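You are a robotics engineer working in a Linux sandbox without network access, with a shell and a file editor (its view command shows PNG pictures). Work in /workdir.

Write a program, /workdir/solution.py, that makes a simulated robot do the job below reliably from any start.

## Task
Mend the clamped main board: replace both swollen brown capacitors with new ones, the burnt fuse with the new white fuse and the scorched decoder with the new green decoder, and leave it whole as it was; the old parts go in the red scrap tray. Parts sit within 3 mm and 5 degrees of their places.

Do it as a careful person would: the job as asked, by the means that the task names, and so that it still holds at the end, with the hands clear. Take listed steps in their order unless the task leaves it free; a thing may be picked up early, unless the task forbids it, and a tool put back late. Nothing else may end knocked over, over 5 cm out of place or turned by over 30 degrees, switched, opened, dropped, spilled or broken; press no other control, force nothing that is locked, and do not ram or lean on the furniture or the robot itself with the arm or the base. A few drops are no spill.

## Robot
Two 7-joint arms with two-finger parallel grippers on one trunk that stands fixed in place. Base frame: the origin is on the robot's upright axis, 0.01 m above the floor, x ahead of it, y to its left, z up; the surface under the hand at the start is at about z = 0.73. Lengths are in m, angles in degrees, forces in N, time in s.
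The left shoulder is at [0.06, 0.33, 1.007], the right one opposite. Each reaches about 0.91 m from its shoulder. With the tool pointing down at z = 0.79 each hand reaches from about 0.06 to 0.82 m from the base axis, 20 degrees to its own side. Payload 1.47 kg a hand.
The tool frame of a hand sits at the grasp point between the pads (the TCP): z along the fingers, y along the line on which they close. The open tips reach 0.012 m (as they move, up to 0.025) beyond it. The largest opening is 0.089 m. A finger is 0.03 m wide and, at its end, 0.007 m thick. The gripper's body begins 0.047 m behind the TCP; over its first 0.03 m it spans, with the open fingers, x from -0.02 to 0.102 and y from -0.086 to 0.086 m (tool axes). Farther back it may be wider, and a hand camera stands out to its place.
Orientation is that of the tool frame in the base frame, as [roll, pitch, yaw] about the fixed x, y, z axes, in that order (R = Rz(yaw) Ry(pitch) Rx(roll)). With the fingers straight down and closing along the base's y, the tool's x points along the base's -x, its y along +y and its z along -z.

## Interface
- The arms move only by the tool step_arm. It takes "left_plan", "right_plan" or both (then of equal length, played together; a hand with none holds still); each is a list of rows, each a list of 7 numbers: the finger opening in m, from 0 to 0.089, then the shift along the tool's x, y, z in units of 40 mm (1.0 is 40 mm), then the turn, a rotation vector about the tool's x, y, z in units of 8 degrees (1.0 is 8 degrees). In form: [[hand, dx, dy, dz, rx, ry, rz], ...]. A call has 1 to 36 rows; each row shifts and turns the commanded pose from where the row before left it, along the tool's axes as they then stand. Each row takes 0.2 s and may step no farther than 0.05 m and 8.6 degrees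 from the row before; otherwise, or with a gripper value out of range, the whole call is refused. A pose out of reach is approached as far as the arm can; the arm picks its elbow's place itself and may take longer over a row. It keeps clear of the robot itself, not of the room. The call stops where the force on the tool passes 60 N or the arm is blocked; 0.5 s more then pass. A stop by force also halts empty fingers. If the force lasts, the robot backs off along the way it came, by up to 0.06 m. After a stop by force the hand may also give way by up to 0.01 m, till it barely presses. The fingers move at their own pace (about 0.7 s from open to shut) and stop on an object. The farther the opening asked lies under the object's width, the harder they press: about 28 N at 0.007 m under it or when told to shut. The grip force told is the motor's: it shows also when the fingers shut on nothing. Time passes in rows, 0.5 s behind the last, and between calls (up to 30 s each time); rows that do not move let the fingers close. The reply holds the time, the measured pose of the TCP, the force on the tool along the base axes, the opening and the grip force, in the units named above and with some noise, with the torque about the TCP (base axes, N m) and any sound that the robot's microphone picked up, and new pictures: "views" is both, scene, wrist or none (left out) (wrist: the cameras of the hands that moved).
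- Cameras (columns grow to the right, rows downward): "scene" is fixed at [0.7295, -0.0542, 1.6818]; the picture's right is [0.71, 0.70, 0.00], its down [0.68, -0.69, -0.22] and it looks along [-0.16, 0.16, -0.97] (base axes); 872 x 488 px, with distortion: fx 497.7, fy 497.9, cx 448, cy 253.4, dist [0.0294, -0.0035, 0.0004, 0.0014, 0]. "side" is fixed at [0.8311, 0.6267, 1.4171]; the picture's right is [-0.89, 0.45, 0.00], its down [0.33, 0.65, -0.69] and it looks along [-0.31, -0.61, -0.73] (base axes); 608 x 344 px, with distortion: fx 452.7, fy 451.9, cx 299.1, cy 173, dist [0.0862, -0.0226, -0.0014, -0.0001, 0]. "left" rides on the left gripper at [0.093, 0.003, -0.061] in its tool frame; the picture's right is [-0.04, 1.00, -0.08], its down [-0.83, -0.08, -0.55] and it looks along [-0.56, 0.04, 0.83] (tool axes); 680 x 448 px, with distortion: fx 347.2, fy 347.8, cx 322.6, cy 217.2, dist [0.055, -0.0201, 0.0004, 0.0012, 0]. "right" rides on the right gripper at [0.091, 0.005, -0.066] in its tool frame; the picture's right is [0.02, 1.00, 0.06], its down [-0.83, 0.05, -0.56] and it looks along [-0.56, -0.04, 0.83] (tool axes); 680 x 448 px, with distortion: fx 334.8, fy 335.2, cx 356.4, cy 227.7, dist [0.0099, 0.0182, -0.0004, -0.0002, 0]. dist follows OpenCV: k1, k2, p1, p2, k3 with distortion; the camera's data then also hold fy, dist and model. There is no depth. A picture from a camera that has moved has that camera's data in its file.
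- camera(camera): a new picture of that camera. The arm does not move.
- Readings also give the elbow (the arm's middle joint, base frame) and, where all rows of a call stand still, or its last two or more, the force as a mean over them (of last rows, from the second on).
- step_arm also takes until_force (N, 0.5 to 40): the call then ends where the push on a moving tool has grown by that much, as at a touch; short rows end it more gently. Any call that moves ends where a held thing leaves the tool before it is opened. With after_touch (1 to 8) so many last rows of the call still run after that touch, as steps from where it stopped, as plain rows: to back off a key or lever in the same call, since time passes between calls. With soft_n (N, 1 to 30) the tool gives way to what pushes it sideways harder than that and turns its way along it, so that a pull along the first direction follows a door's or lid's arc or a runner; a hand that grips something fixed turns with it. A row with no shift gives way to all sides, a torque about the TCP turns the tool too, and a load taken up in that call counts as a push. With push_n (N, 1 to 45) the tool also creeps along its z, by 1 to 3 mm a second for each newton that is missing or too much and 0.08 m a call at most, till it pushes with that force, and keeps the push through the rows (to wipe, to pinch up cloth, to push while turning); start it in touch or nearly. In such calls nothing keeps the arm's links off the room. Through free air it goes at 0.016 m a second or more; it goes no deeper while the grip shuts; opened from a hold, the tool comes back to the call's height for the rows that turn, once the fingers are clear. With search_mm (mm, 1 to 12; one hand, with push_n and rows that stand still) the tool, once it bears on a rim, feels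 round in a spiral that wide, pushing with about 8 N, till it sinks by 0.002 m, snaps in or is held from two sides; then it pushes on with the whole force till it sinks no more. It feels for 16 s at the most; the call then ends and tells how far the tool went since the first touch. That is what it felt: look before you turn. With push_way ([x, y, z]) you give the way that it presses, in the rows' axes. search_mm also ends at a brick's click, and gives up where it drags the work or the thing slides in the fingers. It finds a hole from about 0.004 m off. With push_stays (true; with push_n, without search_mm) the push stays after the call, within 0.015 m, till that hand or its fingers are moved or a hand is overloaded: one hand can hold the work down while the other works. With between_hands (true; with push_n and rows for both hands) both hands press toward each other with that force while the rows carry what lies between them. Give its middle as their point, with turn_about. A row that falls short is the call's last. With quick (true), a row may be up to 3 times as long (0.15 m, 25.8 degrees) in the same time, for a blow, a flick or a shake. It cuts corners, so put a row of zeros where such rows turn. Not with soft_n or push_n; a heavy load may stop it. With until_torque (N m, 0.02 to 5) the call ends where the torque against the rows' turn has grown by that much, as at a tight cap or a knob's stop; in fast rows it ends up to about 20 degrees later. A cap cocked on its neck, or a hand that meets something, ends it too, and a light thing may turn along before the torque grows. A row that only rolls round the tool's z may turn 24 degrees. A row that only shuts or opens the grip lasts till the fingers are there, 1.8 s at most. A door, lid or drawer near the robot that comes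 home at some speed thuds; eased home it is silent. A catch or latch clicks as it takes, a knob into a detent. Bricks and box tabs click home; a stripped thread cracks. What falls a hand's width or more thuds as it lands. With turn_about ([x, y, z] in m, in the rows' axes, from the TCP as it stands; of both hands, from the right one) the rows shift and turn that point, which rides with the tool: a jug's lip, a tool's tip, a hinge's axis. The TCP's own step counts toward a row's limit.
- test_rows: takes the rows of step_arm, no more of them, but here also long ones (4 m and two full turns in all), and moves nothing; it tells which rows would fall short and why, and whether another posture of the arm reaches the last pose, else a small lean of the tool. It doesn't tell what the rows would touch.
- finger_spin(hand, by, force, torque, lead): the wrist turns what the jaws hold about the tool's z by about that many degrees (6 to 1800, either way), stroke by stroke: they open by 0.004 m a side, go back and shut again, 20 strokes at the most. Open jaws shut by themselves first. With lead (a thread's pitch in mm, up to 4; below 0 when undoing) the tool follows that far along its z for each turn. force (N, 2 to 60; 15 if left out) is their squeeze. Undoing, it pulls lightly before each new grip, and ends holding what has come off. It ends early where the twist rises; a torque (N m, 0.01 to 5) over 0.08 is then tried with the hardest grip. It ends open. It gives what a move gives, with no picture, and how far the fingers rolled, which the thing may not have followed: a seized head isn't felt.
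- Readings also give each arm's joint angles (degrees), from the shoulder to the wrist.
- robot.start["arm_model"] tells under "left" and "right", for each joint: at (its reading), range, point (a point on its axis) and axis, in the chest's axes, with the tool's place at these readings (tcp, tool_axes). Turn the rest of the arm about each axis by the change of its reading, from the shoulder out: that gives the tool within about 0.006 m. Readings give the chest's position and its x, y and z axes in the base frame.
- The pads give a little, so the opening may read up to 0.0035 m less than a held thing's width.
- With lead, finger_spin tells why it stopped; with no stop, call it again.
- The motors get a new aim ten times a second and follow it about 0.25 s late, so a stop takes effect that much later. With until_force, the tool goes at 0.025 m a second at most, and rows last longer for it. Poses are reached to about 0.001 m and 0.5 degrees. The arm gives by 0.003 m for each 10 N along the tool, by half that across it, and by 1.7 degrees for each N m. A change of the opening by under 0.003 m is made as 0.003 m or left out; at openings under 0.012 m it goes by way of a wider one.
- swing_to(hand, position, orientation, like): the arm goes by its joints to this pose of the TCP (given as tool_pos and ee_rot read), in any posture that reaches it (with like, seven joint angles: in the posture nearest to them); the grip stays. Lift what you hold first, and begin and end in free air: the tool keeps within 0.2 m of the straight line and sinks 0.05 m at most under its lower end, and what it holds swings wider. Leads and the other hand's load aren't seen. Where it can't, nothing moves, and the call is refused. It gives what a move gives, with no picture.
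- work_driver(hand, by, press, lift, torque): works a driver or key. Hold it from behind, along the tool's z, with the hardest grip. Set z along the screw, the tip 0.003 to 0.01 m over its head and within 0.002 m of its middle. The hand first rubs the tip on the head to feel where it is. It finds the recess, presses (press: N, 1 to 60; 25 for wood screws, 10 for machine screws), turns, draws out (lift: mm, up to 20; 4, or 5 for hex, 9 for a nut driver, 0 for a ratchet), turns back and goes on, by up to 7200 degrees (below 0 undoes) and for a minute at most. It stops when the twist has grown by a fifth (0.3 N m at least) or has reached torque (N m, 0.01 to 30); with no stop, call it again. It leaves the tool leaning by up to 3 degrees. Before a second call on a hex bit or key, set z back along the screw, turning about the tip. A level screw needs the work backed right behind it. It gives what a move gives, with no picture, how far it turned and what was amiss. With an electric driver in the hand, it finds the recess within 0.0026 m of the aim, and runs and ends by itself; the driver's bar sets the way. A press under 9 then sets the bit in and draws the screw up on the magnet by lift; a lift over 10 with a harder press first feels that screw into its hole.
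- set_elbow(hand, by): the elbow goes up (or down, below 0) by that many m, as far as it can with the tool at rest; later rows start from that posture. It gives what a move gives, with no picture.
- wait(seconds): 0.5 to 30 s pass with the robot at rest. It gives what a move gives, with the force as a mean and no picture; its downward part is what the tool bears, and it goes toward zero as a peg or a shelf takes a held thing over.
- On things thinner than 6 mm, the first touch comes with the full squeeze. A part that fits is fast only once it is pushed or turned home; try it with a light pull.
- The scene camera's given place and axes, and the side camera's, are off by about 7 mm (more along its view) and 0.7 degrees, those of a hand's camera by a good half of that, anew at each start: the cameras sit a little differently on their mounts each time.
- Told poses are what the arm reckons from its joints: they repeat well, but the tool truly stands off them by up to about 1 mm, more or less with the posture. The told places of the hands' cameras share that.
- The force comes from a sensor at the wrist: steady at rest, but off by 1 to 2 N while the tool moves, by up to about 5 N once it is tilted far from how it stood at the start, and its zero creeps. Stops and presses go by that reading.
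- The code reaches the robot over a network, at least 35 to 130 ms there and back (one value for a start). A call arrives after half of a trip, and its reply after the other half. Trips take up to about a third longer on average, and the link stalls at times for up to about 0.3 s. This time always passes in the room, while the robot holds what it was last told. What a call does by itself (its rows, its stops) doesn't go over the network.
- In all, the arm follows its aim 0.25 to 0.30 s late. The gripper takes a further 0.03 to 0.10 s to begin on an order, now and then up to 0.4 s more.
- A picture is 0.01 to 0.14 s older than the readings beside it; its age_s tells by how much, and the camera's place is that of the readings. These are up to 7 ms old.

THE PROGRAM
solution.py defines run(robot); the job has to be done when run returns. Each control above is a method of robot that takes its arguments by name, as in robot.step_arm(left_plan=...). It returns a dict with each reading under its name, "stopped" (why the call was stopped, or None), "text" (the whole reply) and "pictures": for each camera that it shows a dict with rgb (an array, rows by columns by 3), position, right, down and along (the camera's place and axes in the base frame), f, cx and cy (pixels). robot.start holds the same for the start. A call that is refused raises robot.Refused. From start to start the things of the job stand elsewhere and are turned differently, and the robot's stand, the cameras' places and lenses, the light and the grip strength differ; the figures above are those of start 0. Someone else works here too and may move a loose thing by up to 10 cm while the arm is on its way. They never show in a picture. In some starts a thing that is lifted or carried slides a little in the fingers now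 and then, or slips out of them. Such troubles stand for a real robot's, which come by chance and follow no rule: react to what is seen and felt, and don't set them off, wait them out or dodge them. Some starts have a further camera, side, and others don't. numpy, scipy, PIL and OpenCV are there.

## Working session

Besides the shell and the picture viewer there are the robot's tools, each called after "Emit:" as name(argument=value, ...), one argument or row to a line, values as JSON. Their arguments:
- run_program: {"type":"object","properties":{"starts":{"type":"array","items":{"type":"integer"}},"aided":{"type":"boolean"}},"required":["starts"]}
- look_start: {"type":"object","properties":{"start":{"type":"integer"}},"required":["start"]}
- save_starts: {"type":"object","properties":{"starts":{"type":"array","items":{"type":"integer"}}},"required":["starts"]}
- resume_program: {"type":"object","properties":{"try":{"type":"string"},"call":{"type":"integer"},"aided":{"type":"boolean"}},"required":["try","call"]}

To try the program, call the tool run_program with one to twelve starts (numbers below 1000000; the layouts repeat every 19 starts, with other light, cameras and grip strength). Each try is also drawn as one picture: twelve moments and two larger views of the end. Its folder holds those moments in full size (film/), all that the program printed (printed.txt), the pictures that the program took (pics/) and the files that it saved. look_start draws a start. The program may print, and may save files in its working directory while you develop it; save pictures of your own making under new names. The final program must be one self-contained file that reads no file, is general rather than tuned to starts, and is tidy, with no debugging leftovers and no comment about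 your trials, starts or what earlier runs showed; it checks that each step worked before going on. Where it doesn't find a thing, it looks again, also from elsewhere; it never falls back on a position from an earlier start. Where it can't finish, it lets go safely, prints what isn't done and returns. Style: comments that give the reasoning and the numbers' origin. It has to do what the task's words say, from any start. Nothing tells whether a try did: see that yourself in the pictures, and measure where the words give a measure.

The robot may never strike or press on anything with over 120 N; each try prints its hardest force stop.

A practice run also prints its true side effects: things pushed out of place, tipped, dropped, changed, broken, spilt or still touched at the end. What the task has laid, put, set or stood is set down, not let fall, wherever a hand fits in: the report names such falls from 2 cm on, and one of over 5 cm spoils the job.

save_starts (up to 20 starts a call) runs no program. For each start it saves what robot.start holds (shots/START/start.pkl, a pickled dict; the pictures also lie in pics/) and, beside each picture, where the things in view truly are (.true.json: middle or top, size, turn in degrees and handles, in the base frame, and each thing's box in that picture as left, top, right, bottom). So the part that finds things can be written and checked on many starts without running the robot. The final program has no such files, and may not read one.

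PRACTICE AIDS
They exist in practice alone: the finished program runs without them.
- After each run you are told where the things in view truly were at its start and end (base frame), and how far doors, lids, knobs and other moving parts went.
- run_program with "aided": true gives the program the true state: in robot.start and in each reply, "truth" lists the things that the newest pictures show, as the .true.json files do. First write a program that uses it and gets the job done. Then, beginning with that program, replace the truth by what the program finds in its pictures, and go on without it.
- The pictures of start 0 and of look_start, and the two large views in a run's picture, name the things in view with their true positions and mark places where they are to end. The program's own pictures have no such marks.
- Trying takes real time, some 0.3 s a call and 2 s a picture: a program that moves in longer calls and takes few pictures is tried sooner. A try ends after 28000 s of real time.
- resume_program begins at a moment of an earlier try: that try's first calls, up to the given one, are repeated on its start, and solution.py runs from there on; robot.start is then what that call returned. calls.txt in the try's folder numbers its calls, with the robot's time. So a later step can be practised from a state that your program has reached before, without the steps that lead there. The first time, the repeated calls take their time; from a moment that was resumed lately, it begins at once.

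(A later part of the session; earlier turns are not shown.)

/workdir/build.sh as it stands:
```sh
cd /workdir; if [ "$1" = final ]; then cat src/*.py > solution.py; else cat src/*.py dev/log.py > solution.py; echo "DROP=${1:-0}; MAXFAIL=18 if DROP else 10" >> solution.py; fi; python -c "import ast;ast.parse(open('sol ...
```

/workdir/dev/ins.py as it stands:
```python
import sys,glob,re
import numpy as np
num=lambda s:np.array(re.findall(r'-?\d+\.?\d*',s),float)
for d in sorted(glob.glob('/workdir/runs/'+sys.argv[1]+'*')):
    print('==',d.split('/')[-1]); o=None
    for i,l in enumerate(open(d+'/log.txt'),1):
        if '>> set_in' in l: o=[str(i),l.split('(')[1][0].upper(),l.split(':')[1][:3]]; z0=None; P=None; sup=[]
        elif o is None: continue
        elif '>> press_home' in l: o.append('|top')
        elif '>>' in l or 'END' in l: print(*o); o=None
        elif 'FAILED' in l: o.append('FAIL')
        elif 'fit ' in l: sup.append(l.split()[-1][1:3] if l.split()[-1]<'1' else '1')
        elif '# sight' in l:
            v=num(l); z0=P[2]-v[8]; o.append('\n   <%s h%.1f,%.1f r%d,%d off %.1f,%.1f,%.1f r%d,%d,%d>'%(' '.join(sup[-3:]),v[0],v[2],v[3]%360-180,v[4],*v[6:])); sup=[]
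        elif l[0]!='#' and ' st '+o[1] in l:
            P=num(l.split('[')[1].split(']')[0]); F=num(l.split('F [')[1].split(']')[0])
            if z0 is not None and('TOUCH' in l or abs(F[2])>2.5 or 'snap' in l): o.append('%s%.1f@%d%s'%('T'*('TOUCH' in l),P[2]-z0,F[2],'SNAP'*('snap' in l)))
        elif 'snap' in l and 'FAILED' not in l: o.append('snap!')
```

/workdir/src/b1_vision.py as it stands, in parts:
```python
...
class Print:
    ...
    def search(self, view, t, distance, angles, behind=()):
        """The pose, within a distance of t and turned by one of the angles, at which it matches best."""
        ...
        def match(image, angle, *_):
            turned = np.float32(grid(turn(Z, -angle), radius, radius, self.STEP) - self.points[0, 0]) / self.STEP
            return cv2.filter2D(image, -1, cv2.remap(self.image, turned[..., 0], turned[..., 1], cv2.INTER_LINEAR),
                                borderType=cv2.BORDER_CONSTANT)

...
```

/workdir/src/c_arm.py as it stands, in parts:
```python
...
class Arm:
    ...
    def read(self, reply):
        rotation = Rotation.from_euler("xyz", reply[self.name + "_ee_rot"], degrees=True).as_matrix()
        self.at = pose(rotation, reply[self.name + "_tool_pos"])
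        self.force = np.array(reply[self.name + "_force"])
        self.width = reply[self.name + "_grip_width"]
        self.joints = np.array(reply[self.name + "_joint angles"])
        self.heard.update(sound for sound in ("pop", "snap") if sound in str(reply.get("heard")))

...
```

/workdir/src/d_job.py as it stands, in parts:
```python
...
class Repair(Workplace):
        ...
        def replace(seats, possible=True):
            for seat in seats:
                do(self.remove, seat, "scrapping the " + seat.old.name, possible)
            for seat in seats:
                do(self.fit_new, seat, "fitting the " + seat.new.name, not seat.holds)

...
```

View /workdir/pics/m.png

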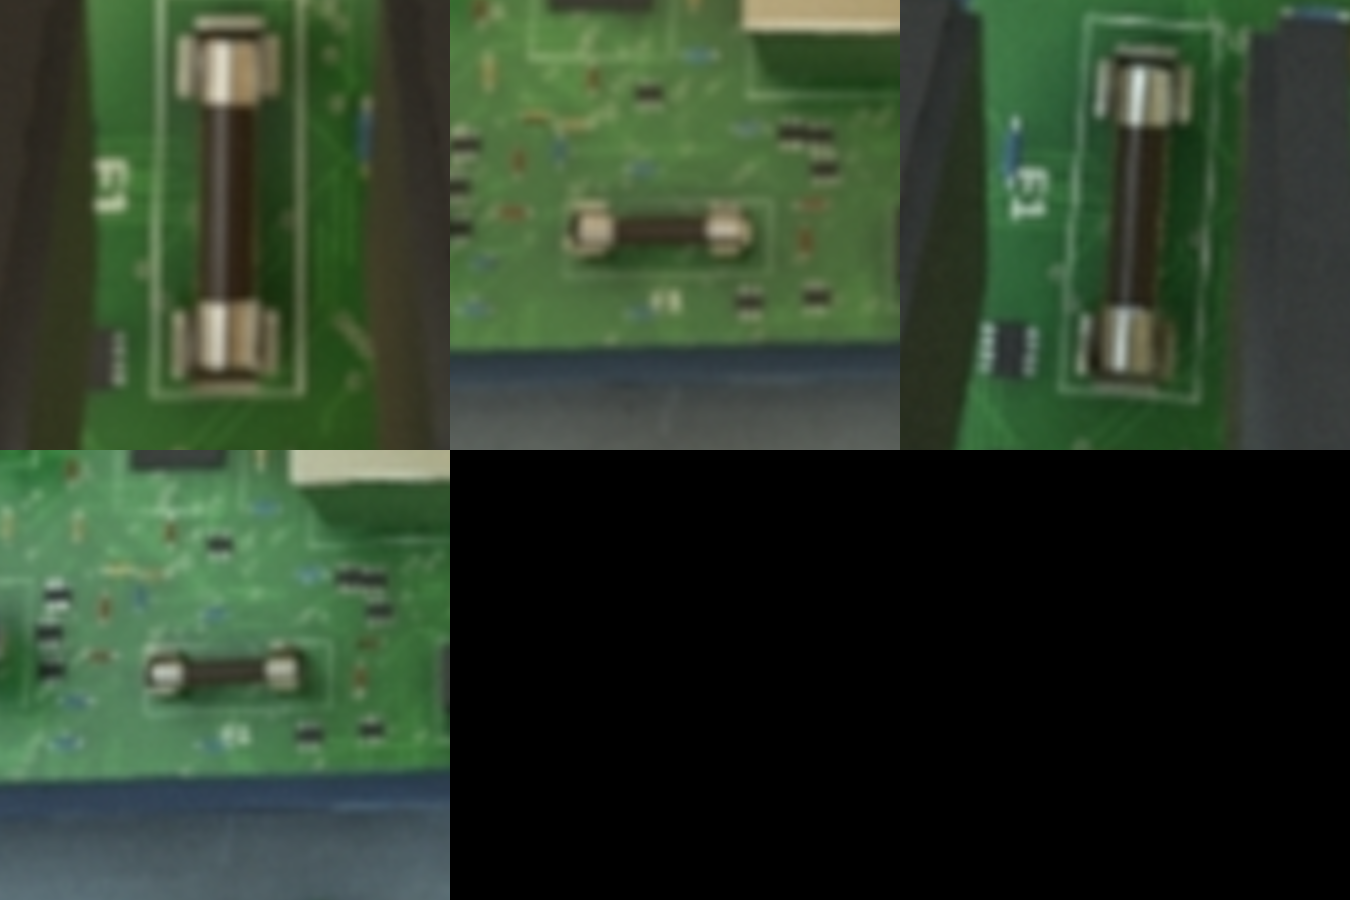

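```bash
cd /workdir; cat > dev/pulls2.py <<'E'
import re,glob,sys,numpy as np
res=[]
for d in sorted(glob.glob('/workdir/runs/%s*'%(sys.argv[1] if len(sys.argv)>1 else '0'))):
    try: L=open(d+'/log.txt').read().split('\n')
    except: continue
    for i,l in enumerate(L):
        m=re.search(r'>> (remove|uncover) \(seat:(\w+)',l)
        if not m: continue
        sec=[]
        for x in L[i+1:]:
            if '>>' in x: break
            sec.append(x)
        rows=[re.match(r'(\d+) \S+ (\w\w) (\w) (\d+) (.*?)\[(.*?)\] F \[(.*?)\] w (\S+) ?(.*)',x) for x in sec]
        rows=[r for r in rows if r]
        if not any('plan_pull' in x for x in sec): continue
        pop=[j for j,r in enumerate(rows) if 'pop' in r[9] or 'blocked' in r[9]]
        if not pop: continue
        j=pop[0]; h=[r for r in rows[:j] if r[2]=='sw'][-1][3]
        mine=[r for r in rows[:j] if r[3]==h]
        k=max(i for i,r in enumerate(mine) if r[4]!='1')
        p=np.array(mine[-1][6].split(),float); r=np.hypot(p[0]-60,p[1]-(330 if h=='L' else -330))
        fs=[-float(r_[7].split()[2]) for r_ in mine[k+3:]]
        if len(fs)>=5: res.append((r,d.split('/')[-1].replace('_start','/'),m[2][:3],h,fs,'BLK' if 'blocked' in rows[j][9] else ''))
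for r in sorted(res): print('%.0f'%r[0],*r[1:])
E
python dev/pulls2.py; python dev/ins.py 026 | head -50
```

```text
511 014/6 fus R [5.5, 5.1, 10.0, 12.5, 16.2, 17.4] 
522 026/101 fus R [4.9, 7.2, 9.6, 12.8, 12.9] 
528 020/16 fus R [1.9, 8.0, 10.9, 10.7, 16.9, 16.5] 
545 020/17 fus R [1.3, 8.0, 8.7, 11.7, 14.5] 
550 014/6 cap R [3.1, 4.4, 10.2, 13.2, 14.1, 15.4, 17.7] 
551 026/101 cap R [2.9, 4.5, 11.7, 13.3, 13.5, 15.2] 
552 020/16 dec R [1.4, 8.2, 10.4, 10.5, 13.5, 16.4] 
556 014/6 dec R [1.5, 6.6, 9.1, 12.3, 14.4, 17.1, 19.7] 
557 026/100 fus R [4.6, 8.9, 10.5, 13.3, 16.2] 
575 020/17 cap R [1.6, 6.9, 9.0, 13.9, 13.6] 
583 020/17 dec R [3.1, 5.3, 7.7, 14.4, 15.0, 15.5, 19.1] 
588 014/5 cap R [1.5, 7.9, 10.4, 14.2, 14.8, 18.4, 18.5] 
589 026/100 cap R [4.4, 7.8, 10.2, 12.7, 14.9, 18.9, 20.5, 16.5] 
589 021/5 cap R [2.2, 7.9, 10.5, 13.2, 14.7, 17.3, 17.9] 
590 014/3 fus R [5.1, 6.3, 9.6, 11.7, 13.4] 
591 021/3 fus R [2.2, 8.8, 11.5, 11.0, 13.3] 
598 021/1 cap R [2.1, 6.0, 9.4, 12.0, 14.3, 16.2] 
599 014/1 cap R [3.8, 5.9, 9.9, 11.2, 14.7, 16.1] 
599 013/1 cap R [1.5, 8.0, 12.0, 11.1, 14.3, 14.9] 
607 014/6 cap R [3.7, 7.2, 8.0, 12.2, 13.9, 16.1, 18.3, 18.8] 
623 026/107 cov R [1.8, 6.7, 9.3, 14.7, 14.7] 
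626 026/107 cap R [4.1, 6.0, 9.9, 11.9, 14.3, 16.0, 17.3] 
628 020/14 cov R [1.2, 7.6, 9.0, 12.1, 14.7] 
628 020/14 dec R [2.9, 6.3, 10.1, 12.5, 15.0, 17.1, 18.1] 
629 014/3 cap R [2.0, 5.4, 10.4, 13.7, 14.2, 15.2] 
630 021/3 cap R [1.3, 8.3, 8.2, 13.0, 12.9, 15.5] 
630 013/3 cap R [2.0, 6.0, 9.8, 11.7, 15.4, 14.7] 
632 020/17 cap R [3.3, 4.7, 10.3, 11.9, 12.2] 
640 012/4 cap R [3.7, 6.4, 9.0, 10.7, 13.2] 
641 026/100 cap R [2.8, 5.1, 11.3, 13.1, 13.6, 17.2, 16.7] 
642 021/5 cap R [1.8, 6.9, 10.2, 12.8, 13.4, 16.2, 18.6, 19.5] 
642 014/5 cap R [2.6, 5.9, 10.7, 11.3, 13.7, 16.2, 18.7, 19.3] 
649 013/2 fus R [3.5, 5.3, 8.3, 11.3, 14.3, 16.1, 16.6] 
649 014/2 fus R [1.5, 6.6, 10.9, 13.1, 12.5, 15.9] 
650 021/2 fus R [3.6, 6.2, 7.9, 11.2, 12.1, 14.6] 
651 014/1 cap R [1.8, 5.4, 9.6, 11.9, 14.5, 16.1] 
652 013/1 cap R [1.5, 6.1, 11.2, 12.2, 13.6, 15.8, 16.4] 
655 021/1 cap R [1.4, 6.5, 8.8, 11.0, 14.5, 15.5, 15.8] 
656 026/102 cap R [1.5, 6.0, 10.3, 12.3, 13.6, 17.2, 20.1, 19.7] 
660 016/10 fus R [0.9, 8.1, 11.3, 12.6, 12.4] 
663 026/103 cap R [2.8, 6.4, 9.5, 12.1, 13.5, 16.5, 19.1, 19.0] 
669 014/8 dec R [3.7, 5.0, 9.1, 13.1, 15.8, 16.5] 
675 021/3 cap R [3.2, 6.2, 9.3, 11.6, 12.9, 15.8, 15.9] 
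677 014/3 cap R [2.7, 4.5, 10.0, 12.4, 13.9, 15.5] 
678 013/3 cap R [2.7, 6.0, 9.0, 11.5, 14.1, 15.7] 
679 016/12 cap R [1.7, 6.4, 8.9, 11.3, 14.1, 15.1, 17.4, 16.8] 
683 012/4 cap R [1.7, 7.4, 9.3, 11.2, 13.1, 13.7] 
698 016/10 cap R [3.1, 5.7, 9.4, 12.5, 12.7] 
703 026/106 cap R [-0.1, 5.0, 10.7, 12.8, 14.1, 16.5, 16.5] 
703 026/102 cap R [2.4, 4.4, 10.2, 12.1, 13.0, 15.6, 18.1, 18.6] 
710 026/103 cap R [1.5, 4.7, 10.4, 11.3, 13.7, 15.2, 17.7, 18.6] 
727 020/18 cap R [1.9, 7.3, 7.4, 12.8, 14.3, 16.5, 17.2] 
733 026/104 cap R [1.4, 4.7, 6.3, 12.3, 12.0] 
743 016/10 cap R [1.6, 5.6, 9.9, 12.1, 12.0] 
746 026/106 cap R [1.1, 5.2, 10.2, 10.3, 12.8, 15.6, 15.6, 16.1, 15.9] BLK
747 026/106 cap R [1.0, 7.2, 10.5, 11.0, 12.6, 15.2, 16.0] 
== 026_start100
280 R cap 
   <1 .7 .9 h0.4,25.0 r0,0 off -1.0,1.0,14.9 r0,0,0> T5.8@0 5.6@3 5.1@2 5.0@5 4.7@7 4.7@9 4.5@10 4.3@12 4.2@10 4.1@14 3.3@14 3.3@16 2.8@18 2.6@19 2.4@20 -0.7@17SNAP -0.6@6
416 L cap 
   <.5 .8 1 h-2.2,26.2 r-1,-1 off -1.1,-1.2,14.0 r0,1,0> T7.0@0 6.0@4 5.9@4 5.7@5 5.5@6 5.2@7 5.1@10 5.0@11 4.8@12 4.8@13 4.7@15 4.2@17 4.1@19 3.9@20 3.4@20 3.4@21 3.2@23 3.1@25 2.9@8 
   <.6 .8 1 h-2.3,26.3 r-1,-1 off -0.0,-0.1,2.8 r0,0,0> |top T16.6@0 16.6@3 16.6@5 16.5@7 16.4@9 16.4@12 16.4@13 16.4@16 16.4@17 16.4@19 16.4@22 16.3@23 16.2@25 15.5@33 13.1@2SNAP
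593 R fus 
   <.5 .4 .4 h-15.3,22.4 r1,-39 off 0.6,0.4,14.5 r0,-1,-179> T3.1@-1 2.7@4 2.7@5 2.4@7 2.4@10 2.1@12 2.0@15 0.6@13 -1.5@12SNAP -1.5@3
824 L dec 
   <.8 .2 .5 h-0.3,23.8 r-6,-20 off -0.2,-1.2,13.5 r-6,0,0> T5.6@0 5.6@2 5.6@3 5.6@3 5.6@6 5.6@7 5.6@9 5.6@11 5.6@12 5.6@12 5.6@13 5.6@15 5.5@16 5.5@18 5.5@19 5.5@19 5.5@22 5.5@23 5.5@24 5.5@25 5.4@12 5.4@7 5.4@3 
   <.7 .7 1 h0.3,23.5 r-1,-20 off 0.4,0.7,6.2 r5,0,0> 
   <.8 .8 .8 h0.3,23.2 r-2,-20 off 1.0,0.8,19.1 r5,0,0> T6.3@0 0.7@1SNAP
962 R cov 
   <.7 .4 .3 h0.1,21.6 r0,0 off -0.4,-0.6,15.6 r0,0,0> T0.9@0 0.7@3 0.7@4 0.6@6 0.5@7 0.1@9 -0.4@10SNAP -0.4@2
== 026_start101
257 R cap 
   <.6 .9 1 h-0.6,27.2 r1,1 off -0.1,-0.7,13.3 r1,-1,0> T4.2@0 4.2@2 3.8@2 3.6@5 3.3@6 2.7@7 2.2@8 0.9@8 -0.9@9SNAP -0.8@3
395 R cap 
   <.6 .7 .9 h-1.4,27.7 r0,0 off 0.1,-1.5,12.4 r1,0,0> T7.0@0 5.5@4 5.4@3 5.3@5 5.0@7 4.9@9 4.6@11 3.7@11 3.6@11 3.5@13 3.3@15 2.4@17 2.2@17 0.8@18 -0.1@19 -3.9@14SNAP -3.9@4
589 L fus 
   <.5 .5 .5 h-15.0,24.1 r-1,40 off -0.7,-0.5,14.9 r0,0,-179> T2.7@0 2.8@4 2.7@5 2.4@6 2.2@8 1.9@9 0.9@11 -0.9@9SNAP -0.9@4
858 R dec 
   <.6 .5 .5 h-0.6,23.9 r-2,-1 off 0.3,-0.8,13.4 r-2,1,-2> T4.8@0 3.6@2 2.7@5 2.6@6 -0.4@4SNAP
935 R cov 
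   <.7 .6 .9 h-0.4,20.2 r-1,0 off -0.5,-0.1,15.1 r0,0,0> T0.7@0 0.5@4 0.4@7 0.3@8 0.2@11 0.0@11 -0.3@14 -1.2@15SNAP -1.2@4
== 026_start102
281 L cap 
   <.7 1 1 h-2.3,27.4 r-10,-6 off -0.6,-1.1,14.2 r-1,1,0> T5.3@0 5.3@3 4.9@3 4.9@4 4.8@6 4.6@8 4.6@9 4.3@11 4.1@10 4.1@12 3.2@13 3.2@14 3.0@16 2.8@16 2.6@19 2.3@20 1.7@21 -0.5@20SNAP -0.6@9 -0.6@3
418 R cap 
   <.8 1 .9 h-1.1,26.8 r-9,5 off -0.4,-1.0,13.1 r0,0,0> T6.7@-1 5.2@4 5.1@5 4.8@7 4.6@8 4.6@9 3.5@10 3.5@11 3.3@13 3.1@14 2.8@16 2.7@17 1.8@17 0.1@16SNAP 0.2@5 0.3@4 0.2@-2
614 L fus 
   <.7 .5 .4 h-14.3,23.4 r0,-36 off -0.3,0.0,14.6 r0,-4,0> T2.8@0 2.1@4 1.3@5 0.8@6 -0.1@7SNAP -0.1@3
832 R dec 
   <.6 .8 .9 h-0.2,22.9 r-1,0 off 0.4,0.1,13.6 r-1,0,0> T1.5@0 1.3@3 1.2@5 1.1@6 1.1@9 1.0@10 -0.1@11SNAP -0.1@4
894 R cov 
   <.7 .8 .9 h0.0,21.4 r0,0 off -0.3,-0.0,15.0 r0,0,0> T0.3@0 0.2@3 0.1@5 0.1@7 0.1@9 0.1@9 0.0@12 0.0@14 -0.1@16 -0.1@18 -0.1@19 -0.2@22 -0.2@22 -0.6@25 0.0@9 0.1@2 
   <.3 .8 .9 h-0.4,21.1 r-1,0 off 0.6,0.5,0.8 r0,0,0> |top T22.4@0 22.3@3 22.2@5 22.2@6 22.1@9 22.1@10 22.0@12 22.0@13 21.9@15 21.9@18 21.8@19 21.6@21 21.6@23 21.5@25 20.9@31SNAP 20.8@15 20.9@5
== 026_start103
252 R cap 
   <.9 1 .9 h-0.3,26.1 r-9,6 off 0.0,-0.4,13.3 r0,-1,1> T5.8@0 5.7@4 5.5@3 5.3@5 5.1@6 4.8@7 4.6@9 4.3@10 4.2@10 4.1@12 4.0@13 3.8@16 4.1@17 3.0@17 3.0@17 2.9@18 2.8@20 2.6@21 2.6@23 2.1@25 2.2@11 2.2@5 
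   <.6 1 .9 h-0.3,25.9 r-9,6 off 0.3,0.0,2.4 r0,0,0> |top T18.2@0 18.0@2 18.0@3 18.0@6 18.4@7 18.4@8 18.4@9 18.4@11 18.4@13 18.4@14 18.4@16 18.4@17 18.4@19 18.4@21 18.4@22 18.3@23 18.0@25 15.3@30SNAP 15.1@13 15.1@7 15.4@4
431 L cap 
   <.8 1 1 h-0.5,24.8 r0,0 off -0.9,-0.8,14.6 r0,0,0> T5.2@0 5.0@3 4.6@2 4.5@5 4.3@7 4.1@9 3.9@11 3.7@12 3.0@12 3.0@13 2.8@13 2.2@16 2.0@18 1.9@19 -1.3@17SNAP -0.9@3
603 L fus 
   <.4 .5 .4 h-13.0,22.1 r0,38 off -0.2,0.6,16.5 r0,1,-180> T3.8@-1 3.7@3 3.4@4 3.2@5 2.9@8 2.9@9 2.9@11 0.9@10SNAP 0.4@3
815 R dec 
   <.7 .8 .9 h0.2,22.6 r0,0 off 0.5,-0.7,15.1 r0,0,-2> T4.2@0 4.3@5 4.3@4 4.3@7 4.3@7 4.2@10 4.2@10 4.1@13 0.6@9SNAP 0.6@2 0.6@3
880 R cov 
   <.6 .8 .9 h0.1,20.8 r0,0 off -0.2,0.1,15.2 r0,0,0> T0.3@0 0.2@5 0.1@7 0.1@8 -0.1@10 -0.7@11SNAP -0.7@5
== 026_start104
```

```bash
cd /workdir; for f in runs/0{11,12,13,14,16,20,26}_*/log.txt; do grep -n "slipped away" $f | cut -d: -f1 | while read n; do echo "== $f $n"; sed -n "$((n-3)),${n}p" $f | sed 's/stopped in row \([0-9]*\) ([a-z]* hand):/row\1/' | cut -c1-170; done; done; grep -h "reach, entry\|round, reach" runs/020_start13/solution.py runs/014_start1/solution.py
```

```text
== runs/020_start13/log.txt 468
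328 476.1 st L 12  [570.9 32.6 842.1] F [-0.3 -0.5 0.4] w 0.0  
# settle [0.3 -0.1 0.3] [-0.2 0.1 0.0]
329 478.4 st L 8 until_=3 [571.4 32.6 826.8] F [-0.3 -0.2 0.5] w 0.0  
# FAILED in press_home the new capacitor has slipped away
== runs/020_start15/log.txt 404
297 429.8 st L 12  [615.7 91.4 853.3] F [-0.2 0.3 0.1] w 0.0  
# settle [0.2 -0.1 0.3] [0.2 0.1 -0.0]
298 432.0 st L 8 until_=3 [615.9 91.4 837.9] F [0.0 0.3 0.1] w 0.0  
# FAILED in press_home the new capacitor has slipped away
== runs/020_start15/log.txt 849
# >> set_aside (right -0.17)
604 909.3 st R 2  [598.1 -27.8 883.7] F [-0.2 0.0 -0.5] w 42.0  
605 912.3 sw R 0  [389.9 -174.3 944.6] F [-0.2 -0.2 -0.1] w 0.0 [25 -29 0 152 0 42 1] stopped (right hand): the held thing left the tool thud
# FAILED in set_aside the shield cover has slipped away
== runs/026_start105/log.txt 474
324 515.6 st R 1  [632.4 -3.1 808.2] F [-2.2 -1.1 -4.7] w 5.6  
325 516.5 st R 1  [636.0 -1.6 819.6] F [1.0 0.5 1.8] w 5.6  pop
326 517.8 st R 7  [632.7 -2.9 818.8] F [0.2 0.4 -0.3] w 0.0 row2 the held thing left the tool 
# FAILED in remove the burnt fuse has slipped away
== runs/026_start106/log.txt 664
487 716.1 st R 1  [606.9 46.4 808.2] F [1.4 -0.1 -0.4] w 5.4  
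488 716.9 st R 1  [607.1 47.0 809.1] F [-2.3 -1.4 -0.9] w 5.4  pop
489 719.5 st R 7  [606.6 45.5 851.9] F [0.5 -0.4 -0.5] w 0.0 row7 the held thing left the tool 
# FAILED in remove the burnt fuse has slipped away
    yaw_step, depths, reach, entry = 30, (14.5, 12), 7, 4.7
    depths, reach, entry = (12, 9), 2.6, 2.2
    body, round, reach, entry = apply(turn(Y, 90), drum(2.25, -12, 12)), True, 2.0, 3.3
    yaw_step, depths, reach, entry = 30, (13.5, 11), 7, 3.9
    depths, reach, entry = (12, 9), 2.6, 5.1
    body, round, reach, entry = apply(turn(Y, 90), drum(2.25, -12, 12)), True, 2.4, 4.5
```

```bash
cd /workdir; cat src/b1_vision.py; cat dev/rr.py dev/res.py dev/ed.py
```

```text
# ---------------------------------------------------------------- pictures

class View:
    """A picture with its camera. `hands` are the boxes of the hands, which may hide things in it."""

    def __init__(self, picture, hands=(), correction=np.zeros(6)):
        self.rgb = cv2.GaussianBlur(np.float32(picture["rgb"]), (0, 0), 0.6)
        self.lens = np.array([[picture["f"], 0, picture["cx"]], [0, picture.get("fy", picture["f"]), picture["cy"]],
                              [0, 0, 1]])
        self.dist = np.array(picture.get("dist", np.zeros(5)), float)
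        self.t = frame(picture["along"], picture["down"], picture["position"]) @ nudge(correction)
        self.hands = hands

    def project(self, points):
        local = (points - self.t[:3, 3]) @ self.t[:3, :3]
        x, y = np.moveaxis(local[..., :2] / np.maximum(local[..., 2:], MM), -1, 0)
        k1, k2, p1, p2, k3 = self.dist
        r2 = np.minimum(x * x + y * y, 2)      # past the picture's corners the polynomial would fold back
        gain = 1 + r2 * (k1 + r2 * (k2 + r2 * k3)) + 2 * np.clip(p1 * y + p2 * x, -0.1, 0.1)
        return np.stack([x * gain + p2 * r2, y * gain + p1 * r2], -1) * np.diag(self.lens)[:2] + self.lens[:2, 2]

    def colours(self, pixels):
        pixels = np.float32(pixels)
        flat = pixels.reshape(len(pixels), -1, 2)
        found = cv2.remap(self.rgb, flat, None, cv2.INTER_LINEAR, borderMode=cv2.BORDER_REPLICATE)
        return found.reshape(*pixels.shape[:-1], 3)

    def sees(self, points, boxes=()):
        """Which points lie in the picture, with no hand and none of the boxes in front of them."""
        pixels = self.project(points)
        seen = np.all((pixels > 3) & (pixels < np.array(self.rgb.shape[1::-1]) - 4), -1)
        for box in (*self.hands, *boxes):
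            seen[seen] = ~box.between(self.t[:3, 3], points[seen])
        return seen

    def ground(self, points, boxes=()):
        """The colours on a grid that lies behind the hands and boxes, and which points are in sight."""
        free = np.ones(self.rgb.shape[:2], np.uint8)
        for box in (*self.hands, *boxes):
            if apply(inverse(self.t), box.corners())[:, 2].min() > 0.01:
                cv2.fillConvexPoly(free, cv2.convexHull(np.int32(self.project(box.corners()))), 0)
        pixels = np.float32(self.project(points))
        return self.colours(pixels), cv2.remap(free, pixels, None, cv2.INTER_NEAREST) > 0


def grid(t, half_x, half_y, step):
    """Points on the xy plane of a pose: x grows with the column, y with the row."""
    x, y = np.meshgrid(*(np.arange(-round(half / step), round(half / step) + 1) * step for half in (half_x, half_y)))
    return apply(t, np.stack([x, y, 0 * x], -1))


# A tone maps colours to a number that is high on one kind of thing. Hues are taken as shares of the
# brightness, so shade hardly changes them; the 30 counts added calm the grain in dark places.

def ramp(value, low, high):
    return np.clip((value - low) / (high - low), 0, 1)


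def excess(rgb, channel):
    """By how much one colour outweighs both others."""
    return (rgb[..., channel] - np.maximum(rgb[..., channel - 1], rgb[..., channel - 2])) / (rgb.sum(-1) + 30)


def green(rgb):
    return ramp(excess(rgb, 1), -0.03, 0.17)     # the slate mat has about 0, board and decoder 0.2


def blue(rgb):
    return ramp(excess(rgb, 2), 0.02, 0.2)       # the mat has up to 0.05, a capacitor 0.15 to 0.35


def red(rgb):
    """Red and pink, but not the orange of a wooden table, whose green lies midway."""
    r, g, b = np.moveaxis(rgb, -1, 0)
    return ramp((r - g - np.maximum(g - b, 0)) / (r + g + b + 30), 0, 0.3)


def cool(rgb):
    """The slate mat against the wooden table."""
    return ramp((rgb[..., 2] - rgb[..., 0]) / (rgb.sum(-1) + 30), -0.14, -0.03)


def white(rgb):
    return np.log(rgb.min(-1) + 15)


def dark(rgb):
    return -np.log(rgb.mean(-1) + 20)


def resembles(rgb, sample):
    """Where the colour is that of most of the sample, be it in half shade."""
    if not len(sample):
        return np.zeros(rgb.shape[:-1], bool)
    ratio = np.log((rgb + 20) / (np.median(sample, 0) + 20))
    return (np.ptp(ratio, axis=-1) < 0.22) & (abs(ratio.mean(-1)) < 0.6)


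def strip_mean(image, angle, length, width, along=0, across=0):
    """At each pixel, the mean over a turned rectangle that lies so far along and across from it."""
    size = int(np.hypot(length / 2 + abs(along), width / 2 + abs(across))) + 1
    x, y = np.moveaxis(grid(turn(Z, -angle), size, size, 1)[..., :2], -1, 0)
    kernel = ramp(length / 2 - abs(x - along), -0.5, 0.5) * ramp(width / 2 - abs(y - across), -0.5, 0.5)
    return cv2.filter2D(np.float32(image), -1, np.float32(kernel / kernel.sum()))


def patch_score(image, angle, length, width):
    """How much a rectangle stands out from a rim around it that is a third of its width wide."""
    inside = strip_mean(image, angle, length, width)
    outer = length + width / 1.5, width + width / 1.5
    share = length * width / np.prod(outer)
    return inside - 0.8 * (strip_mean(image, angle, *outer) - share * inside) / (1 - share)


def ridge_score(image, angle, length, width):
    """How much both halves of a thin bar stand out from each of its sides and ends. A mere step in
    brightness or a longer line gets nothing."""
    halves = [strip_mean(image, angle, length / 2, width * 0.8, along=s * length / 4) for s in (-1, 1)]
    around = [strip_mean(image, angle, length / 2, width, along=a * length / 4, across=s * 1.3 * width)
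              for a in (-1, 1) for s in (-1, 1)]
    around += [strip_mean(image, angle, 1.5 * width, width, along=s * (length / 2 + 1.3 * width)) for s in (-1, 1)]
    return (np.minimum(*halves) + np.mean(halves, 0)) / 2 - np.max(around, 0)


def best_rectangles(image, points, size, scorer=patch_score, allowed=True, count=1, angles=range(0, 180, 10)):
    """The best places and headings for a rectangle in a level map, as (score, pose)."""
    step = np.linalg.norm(points[0, 1, :2] - points[0, 0, :2])
    scores = np.array([scorer(image, angle, *np.divide(size, step)) for angle in angles])
    best, found = scores.max(0) * allowed, []
    for _ in range(count):
        row, column = np.unravel_index(best.argmax(), best.shape)
        found.append((best[row, column], pose(turn(Z, angles[scores[:, row, column].argmax()]), points[row, column])))
        best[np.linalg.norm(points - points[row, column], axis=-1) < 0.7 * size[0]] = -1
    return found


# ---------------------------------------------------------------- fitting outlines

def block(lo, hi):
    """The corners of a box given in mm."""
    return Box(pose(), np.multiply(lo, MM), np.multiply(hi, MM)).corners()


def drum(radius, bottom, top):
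    """Points on both rims of an upright cylinder given in mm."""
    angles = np.radians(np.arange(0, 360, 10))
    return np.array([[radius * np.cos(a), radius * np.sin(a), z] for z in (bottom, top) for a in angles]) * MM


def scaled(t, k):
    return t @ np.diag([k, k, k, 1])


class Outline:
    """The outline of a convex solid in one view; place(x) is its pose for the unknowns x. An edge is
    where the tone falls. To the share `any_step`, any change of colour counts instead: that is
    sharper than a hue, and also serves for metal, which may be brighter or darker than its ground."""

    def __init__(self, view, solid, tone, place, any_step=0.0, behind=()):
        self.view, self.solid, self.tone, self.place = view, solid, tone, place
        self.any_step, self.behind = any_step, behind

    def pixels(self, x, points):
        return self.view.project(apply(self.place(x), points))

    def edges(self, x):
        """Points in sight on the outline, and beside each a point a little farther round it."""
        corners = self.pixels(x, self.solid)
        ring = cv2.convexHull(np.float32(corners), returnPoints=False)[:, 0]
        ring = np.r_[ring, ring[0]]
        run = np.r_[0, np.cumsum(np.linalg.norm(np.diff(self.solid[ring], axis=0), axis=1))]
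        at = (np.arange(90) + 0.5) / 90 * run[-1]
        points, ahead = (np.column_stack([np.interp(at + lead, run, c) for c in self.solid[ring].T])
                         for lead in (0, 0.05 * MM))
        seen = self.view.sees(apply(self.place(x), points), self.behind)
        return points[seen], ahead[seen]

    def trace(self, x, reach):
        """Search up to `reach` pixels across the outline for the steepest outward fall of the tone.
        Gives the function from the unknowns to the misses in pixels, and a weight for each."""
        points, ahead = self.edges(x)
        if not len(points):
            return lambda x: np.zeros(0), np.zeros(0)
        pixels = self.pixels(x, points)
        along = unit(self.pixels(x, ahead) - pixels)
        out = along[:, ::-1] * [1, -1]
        steps = np.arange(-reach - 4, reach + 4.1, 0.25)
        lines = pixels[:, None] + steps[:, None] * out[:, None]
        rgb = sum(self.view.colours(lines + side * along[:, None]) for side in (-1, 0, 1)) / 3
        sigma = 4 * max(0.9, reach / 8)
        tone, colour = (ndimage.gaussian_filter1d(values, sigma, 1, order=1) * 2.5 * sigma   # a sharp step's height
                        for values in (self.tone(rgb), rgb / (np.linalg.norm(rgb.mean(1), axis=1) + 25)[:, None, None]))
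        fall = self.any_step * np.linalg.norm(colour, axis=2) - (1 - self.any_step) * tone
        best = (fall * ramp(abs(steps), reach + 1, reach) * (1 - 0.3 * (steps / reach) ** 2)).argmax(1)
        rows = np.arange(len(best))
        found, weights = lines[rows, best], ramp(fall[rows, best], 0.04, 0.15)
        return lambda x: ((self.pixels(x, points) - found) * out).sum(1), weights


def fit(outlines, spread, reaches=(12, 6, 3, 2)):
    """The unknowns, each expected within its spread of 0, that lay the outlines on the pictures'
    edges. Also gives the support: the share of the outlines that then has an edge within 2 pixels,
    taken for the direction in which that is worst, so two matching long sides don't hide a slip."""
    spread = np.array(spread, float)
    x = np.zeros(len(spread))
    for reach in reaches:
        traces, weights = zip(*(outline.trace(x, reach) for outline in outlines))
        weights = np.concatenate(weights)
        miss, *nudged = (np.concatenate([trace(x + d) for trace in traces]) for d in (0, *np.diag(spread / 100)))
        slopes, step = (np.array(nudged) - miss) * 100, np.zeros(len(x))
        for tolerance in np.geomspace(2 * reach, max(reach / 4, 1.2), 6):       # stray edges count less and less
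            trust = weights / (1 + ((miss + step @ slopes) / tolerance) ** 2) ** 2 / max(1.5, reach / 2) ** 2
            step = -np.linalg.solve(slopes * trust @ slopes.T + np.eye(len(x)), slopes * trust @ miss + x / spread)
        x = x + step * spread
    good = (weights > 0) & (abs(miss + step @ slopes) < 2)
    borne_out, in_all = (slopes * share @ slopes.T + 4 * np.eye(len(x)) for share in (good, 1))
    return x, min(np.linalg.eigvals(np.linalg.solve(in_all, borne_out)).real.min(), good.sum() / 30)


class Finger(Outline):
    """The edges of a hand's own finger that stand against the background in its camera: the pad's
    tip, the pad's far edge, the back's near edge and the near corner. Figures are in mm."""

    def __init__(self, view, opening, side, place):
        super().__init__(view, None, dark, place)
        y, z = opening / 2 / MM + 0.2, tip(opening) / MM
        runs = (((-14.9, y, z - 32), (-14.9, y, z - 5), 12), ((-10, y, z - 0.45), (10, y, z - 0.45), 10),
                ((15.1, y + 3, z - 0.9), (15.1, y + 6, z - 0.9), 4), ((15.9, y + 6.8, z - 5), (15.9, y + 6.8, z - 14), 6))
        mirror = np.array([1, side, 1]) * MM
        self.points = np.vstack([np.linspace(a, b, n) for a, b, n in runs]) * mirror
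        self.ahead = self.points + 0.01 * side * np.vstack([[np.subtract(b, a)] * n for a, b, n in runs]) * mirror

    def edges(self, x):
        return self.points, self.ahead


# ---------------------------------------------------------------- printed surfaces

def detail(rgb, seen):
    """The fine detail of a map, with the same contrast in glare as in shade."""
    image = cv2.GaussianBlur(rgb.mean(-1), (0, 0), 0.8)
    seen = cv2.erode(np.float32(seen), np.ones((5, 5)))

    def around(values, sigma):
        return cv2.GaussianBlur(values * seen, (0, 0), sigma) / (cv2.GaussianBlur(seen, (0, 0), sigma) + 1e-3)

    fine = image - around(image, 3)
    return np.clip(fine / np.sqrt(around(fine ** 2, 8) + 4), -2.5, 2.5) * seen


class Print:
    """What is printed on a flat surface, as the first pictures showed it, to find it again by."""

    STEP = 0.4 * MM

    def __init__(self, sightings, half_x, half_y, behind=()):
        self.points = grid(pose(), half_x, half_y, self.STEP)
        images, seen = zip(*(self.map(view, apply(t, self.points), behind) for view, t in sightings))
        self.image = np.float32(np.sum(images, 0) / np.maximum(np.sum(seen, 0), 1))

    @staticmethod
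    def map(view, points, behind):
        rgb, seen = view.ground(points, behind)
        return detail(rgb, seen), seen

    def search(self, view, t, distance, angles, behind=()):
        """The pose, within a distance of t and turned by one of the angles, at which it matches best."""
        radius = np.linalg.norm(self.points[0, 0])
        points = grid(t, distance + radius, distance + radius, self.STEP)
        image = self.map(view, points, behind)[0]

        def match(image, angle, *_):
            turned = np.float32(grid(turn(Z, -angle), radius, radius, self.STEP) - self.points[0, 0]) / self.STEP
            return cv2.filter2D(image, -1, cv2.remap(self.image, turned[..., 0], turned[..., 1], cv2.INTER_LINEAR),
                                borderType=cv2.BORDER_CONSTANT)

        return t @ best_rectangles(image, grid(pose(), *[distance + radius] * 2, self.STEP), (1, 1), match,
                                   angles=angles)[0][1]


class Patches:
    """A print in one view, matched square by square; it is fitted like an Outline. Squares count
    less the farther they are from the focus, so that the fit is best there."""

    def __init__(self, view, printed, place, focus=(0, 0, 0), behind=()):
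        self.view, self.printed, self.place, self.focus, self.behind = view, printed, place, focus, behind

    def trace(self, x, reach):
        known, (half_x, half_y, _), step = self.printed.image, self.printed.points[-1, -1], Print.STEP
        half, margin = min(16, len(known) // 2 - 1), reach + 2
        image, seen = Print.map(self.view, grid(self.place(x), half_x + margin * step, half_y + margin * step, step),
                                self.behind)
        points, found, weights = [], [], []
        for row, column in itertools.product(*(range(half, n - half, min(20, n // 10 + 1)) for n in known.shape)):
            square = known[row - half:row + half + 1, column - half:column + half + 1]
            window = np.s_[row - half:row + half + 2 * margin + 1, column - half:column + half + 2 * margin + 1]
            if seen[window].mean() < 0.8 or square.std() < 0.4:
                continue
            likeness = cv2.matchTemplate(image[window], square, cv2.TM_CCOEFF_NORMED)
            _, best, _, (u, v) = cv2.minMaxLoc(likeness[1:-1, 1:-1])
            peak = [at + 1 - margin + (a - c) / (2 * (a + c - 2 * b) - 1e-6)          # the top of a parabola
                    for at, (a, b, c) in ((u, likeness[v + 1, u:u + 3]), (v, likeness[v:v + 3, u + 1]))]
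            point = self.printed.points[row, column]
            points.append(point)
            found.append(point + np.r_[np.clip(peak, -margin, margin), 0] * step)
            weights.append(2 * ramp(best, 0.45, 0.7) / (1 + (np.linalg.norm((point - self.focus)[:2]) / 0.04) ** 2))
        points = np.reshape(points, (-1, 3))
        pixels = self.view.project(apply(self.place(x), np.reshape(found, (-1, 3))))
        return lambda x: (self.view.project(apply(self.place(x), points)) - pixels).ravel(), np.repeat(weights, 2)
from off import *
import json
KINDS={k.name:k for k in(CAPACITOR,OLD_CAPACITOR,DECODER,OLD_DECODER,FUSE,OLD_FUSE,COVER)}; KINDS[None]=None
class Run:
    def __init__(s,name):
        s.R=R=sorted(glob.glob('/workdir/runs/'+name+'*'))[0]+'/'
        s.start,s.rec,pr=pickle.load(open(R+'rec.pkl','rb'))
        for p in s.start['pictures'].values(): p['rgb']=np.zeros((4,4,3))
        s.Refused=Exception; s.J=Repair(s); s.B=s.J.bench; s.log=open(R+'log.txt').read().split('\n')
        s.ns=sorted(s.rec); s.fs=[f for f in sorted(glob.glob(R+'pics/*.png'),key=lambda f:int(f.split('/')[-1].split('_')[0])) if not f.split('/')[-1].startswith('000')]
        for n,im,h in zip(('board_print','cover_print'),pr,((.074,.044),COVER.size[:2]/2-2*MM)):
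            p=Print.__new__(Print); p.points=grid(pose(),*h,Print.STEP); p.image=np.float32(im); setattr(s.B,n,p)
    def camera(s,camera):
        f=s.fs[s.ns.index(s.n)]; p=json.load(open(f[:-3]+'json')); p['rgb']=cv2.imread(f)[:,:,::-1]; s.raw=p['rgb']; return dict(pictures={camera:p})
    def state(s,n):
        st=s.rec[n]; s.n=n
        for a,d in zip(s.J.arms,st['arms']): a.__dict__.update(d); a.load=KINDS[d['load']]
        s.B.__dict__.update(st['bench']); s.B.loose=[(KINDS[e[0]],*e[1:]) for e in st['loose']]
        for x,h in zip(s.B.seats,st['holds']): x.holds=KINDS[h]
    def V(s,n):
        s.state(n); h=s.fs[s.ns.index(n)][:-4].split('_')[-1]; s.arm=None if h=='scene' else s.J.arms[h=='right']; v=s.J.look(s.arm); v.raw=s.raw; return v
    def cams(s,line,before=0,after=0):
        c=[(i,int(l.split()[0])) for i,l in enumerate(s.log) if ' camera ' in l and l[0]!='#']
        return ([n for i,n in c if i<line][-before:] if before else [])+[n for i,n in c if i>=line][:after]
def zoom(v,center,r=40,S=4,hulls=(),dots=()):
    c=np.int32(v.project(center)); M=np.array([[S,0,-(c[0]-r)*S],[0,S,-(c[1]-r)*S]],float)
    im=cv2.warpAffine(np.ascontiguousarray(v.raw),M,(2*r*S,2*r*S),flags=cv2.INTER_CUBIC); P=lambda p:(v.project(p)-(c-r))*S
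    for h in hulls: cv2.polylines(im,[cv2.convexHull(np.int32(P(h)*16))],True,(255,0,0),1,cv2.LINE_AA,4)
    for d in dots: cv2.circle(im,tuple(np.int32(P(d)).tolist()),2,(255,0,0),-1)
    return im
def parthulls(kind,t,k):
    b=-kind.size[2]/2/MM
    return [apply(t,kind.body*k)]+[apply(t,block((x-a/2,-c/2,b-5.1),(x+a/2,c/2,b))*k) for x,a,c in kind.prongs]
e=lambda t:((t[:3,3]*1000).round(1),Rotation.from_matrix(t[:3,:3]).as_euler('xyz',degrees=True).round(1))
# res.py RUN CALL 'code' [STOCKCALL]: solution.py that takes up the state at that camera call and runs the code (J, B, left, right)
import sys,pickle,base64,os,glob,json
from rr import *
r=Run(sys.argv[1]); n=int(sys.argv[2]); os.system('sh /workdir/build.sh')
stock=None
if len(sys.argv)>4:
    m=int(sys.argv[4]); v=r.V(m); r.J.register(r.B.fuse,v); p=r.camera('x')['pictures']['x']; p['rgb']=cv2.imencode('.png',p['rgb'])[1]
    stock=(p,v.t,[(b.t,b.half) for b in v.hands],r.B.board)
blob=base64.b64encode(pickle.dumps((r.start['arm_model'],r.rec[n],[np.float16(p.image) for p in(r.B.board_print,r.B.cover_print)],stock)))
open('/workdir/solution.py','a').write('''
import base64
STATE=pickle.loads(base64.b64decode(%r))
def _run(robot):
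    K={k.name:k for k in(CAPACITOR,OLD_CAPACITOR,DECODER,OLD_DECODER,FUSE,OLD_FUSE,COVER)}; K[None]=None
    J=Repair(robot); B=J.bench; st=STATE[1]; left,right=J.arms
    for a,d in zip(J.arms,st['arms']): a.__dict__.update(d); a.load=K[d['load']]
    B.__dict__.update(st['bench']); B.loose=[(K[e[0]],*e[1:]) for e in st['loose']]
    for x,h in zip(B.seats,st['holds']): x.holds=K[h]
    for n,im,h in zip(('board_print','cover_print'),STATE[2],((.074,.044),COVER.size[:2]/2-2*MM)):
        p=Print.__new__(Print); p.points=grid(pose(),*h,Print.STEP); p.image=np.float32(im); setattr(B,n,p)
    if STATE[3]:
        p,t,hs,b=STATE[3]; p['rgb']=cv2.imdecode(p['rgb'],1); v=View(p,[Box(a,-h,h) for a,h in hs]); v.t=t; J.stock=v,b
    %s
'''%(blob,sys.argv[3].replace('\n','\n    ')))
import re
def sub(f,a,b,n=1):
    f='/workdir/src/'+f+'.py' if '/' not in f else f; s=open(f).read(); assert a in s,(f,a[:60]); open(f,'w').write(s.replace(a,b) if n==0 else s.replace(a,b,n))
def method(f,name,text,nth=0):
    """replace a def (with its indentation) by text"""
    f='/workdir/src/'+f+'.py'; s=open(f).read(); m=list(re.finditer(r'^( *)def %s\('%name,s,re.M))[nth]; ind=len(m.group(1))
    e=re.compile(r'\n+(?= {0,%d}\S)'%ind).search(s,m.end()); end=e.start() if e else len(s.rstrip('\n'))
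    open(f,'w').write(s[:m.start()]+text.strip('\n')+s[end:] if text else s[:m.start()]+s[end:].lstrip('\n'))
```

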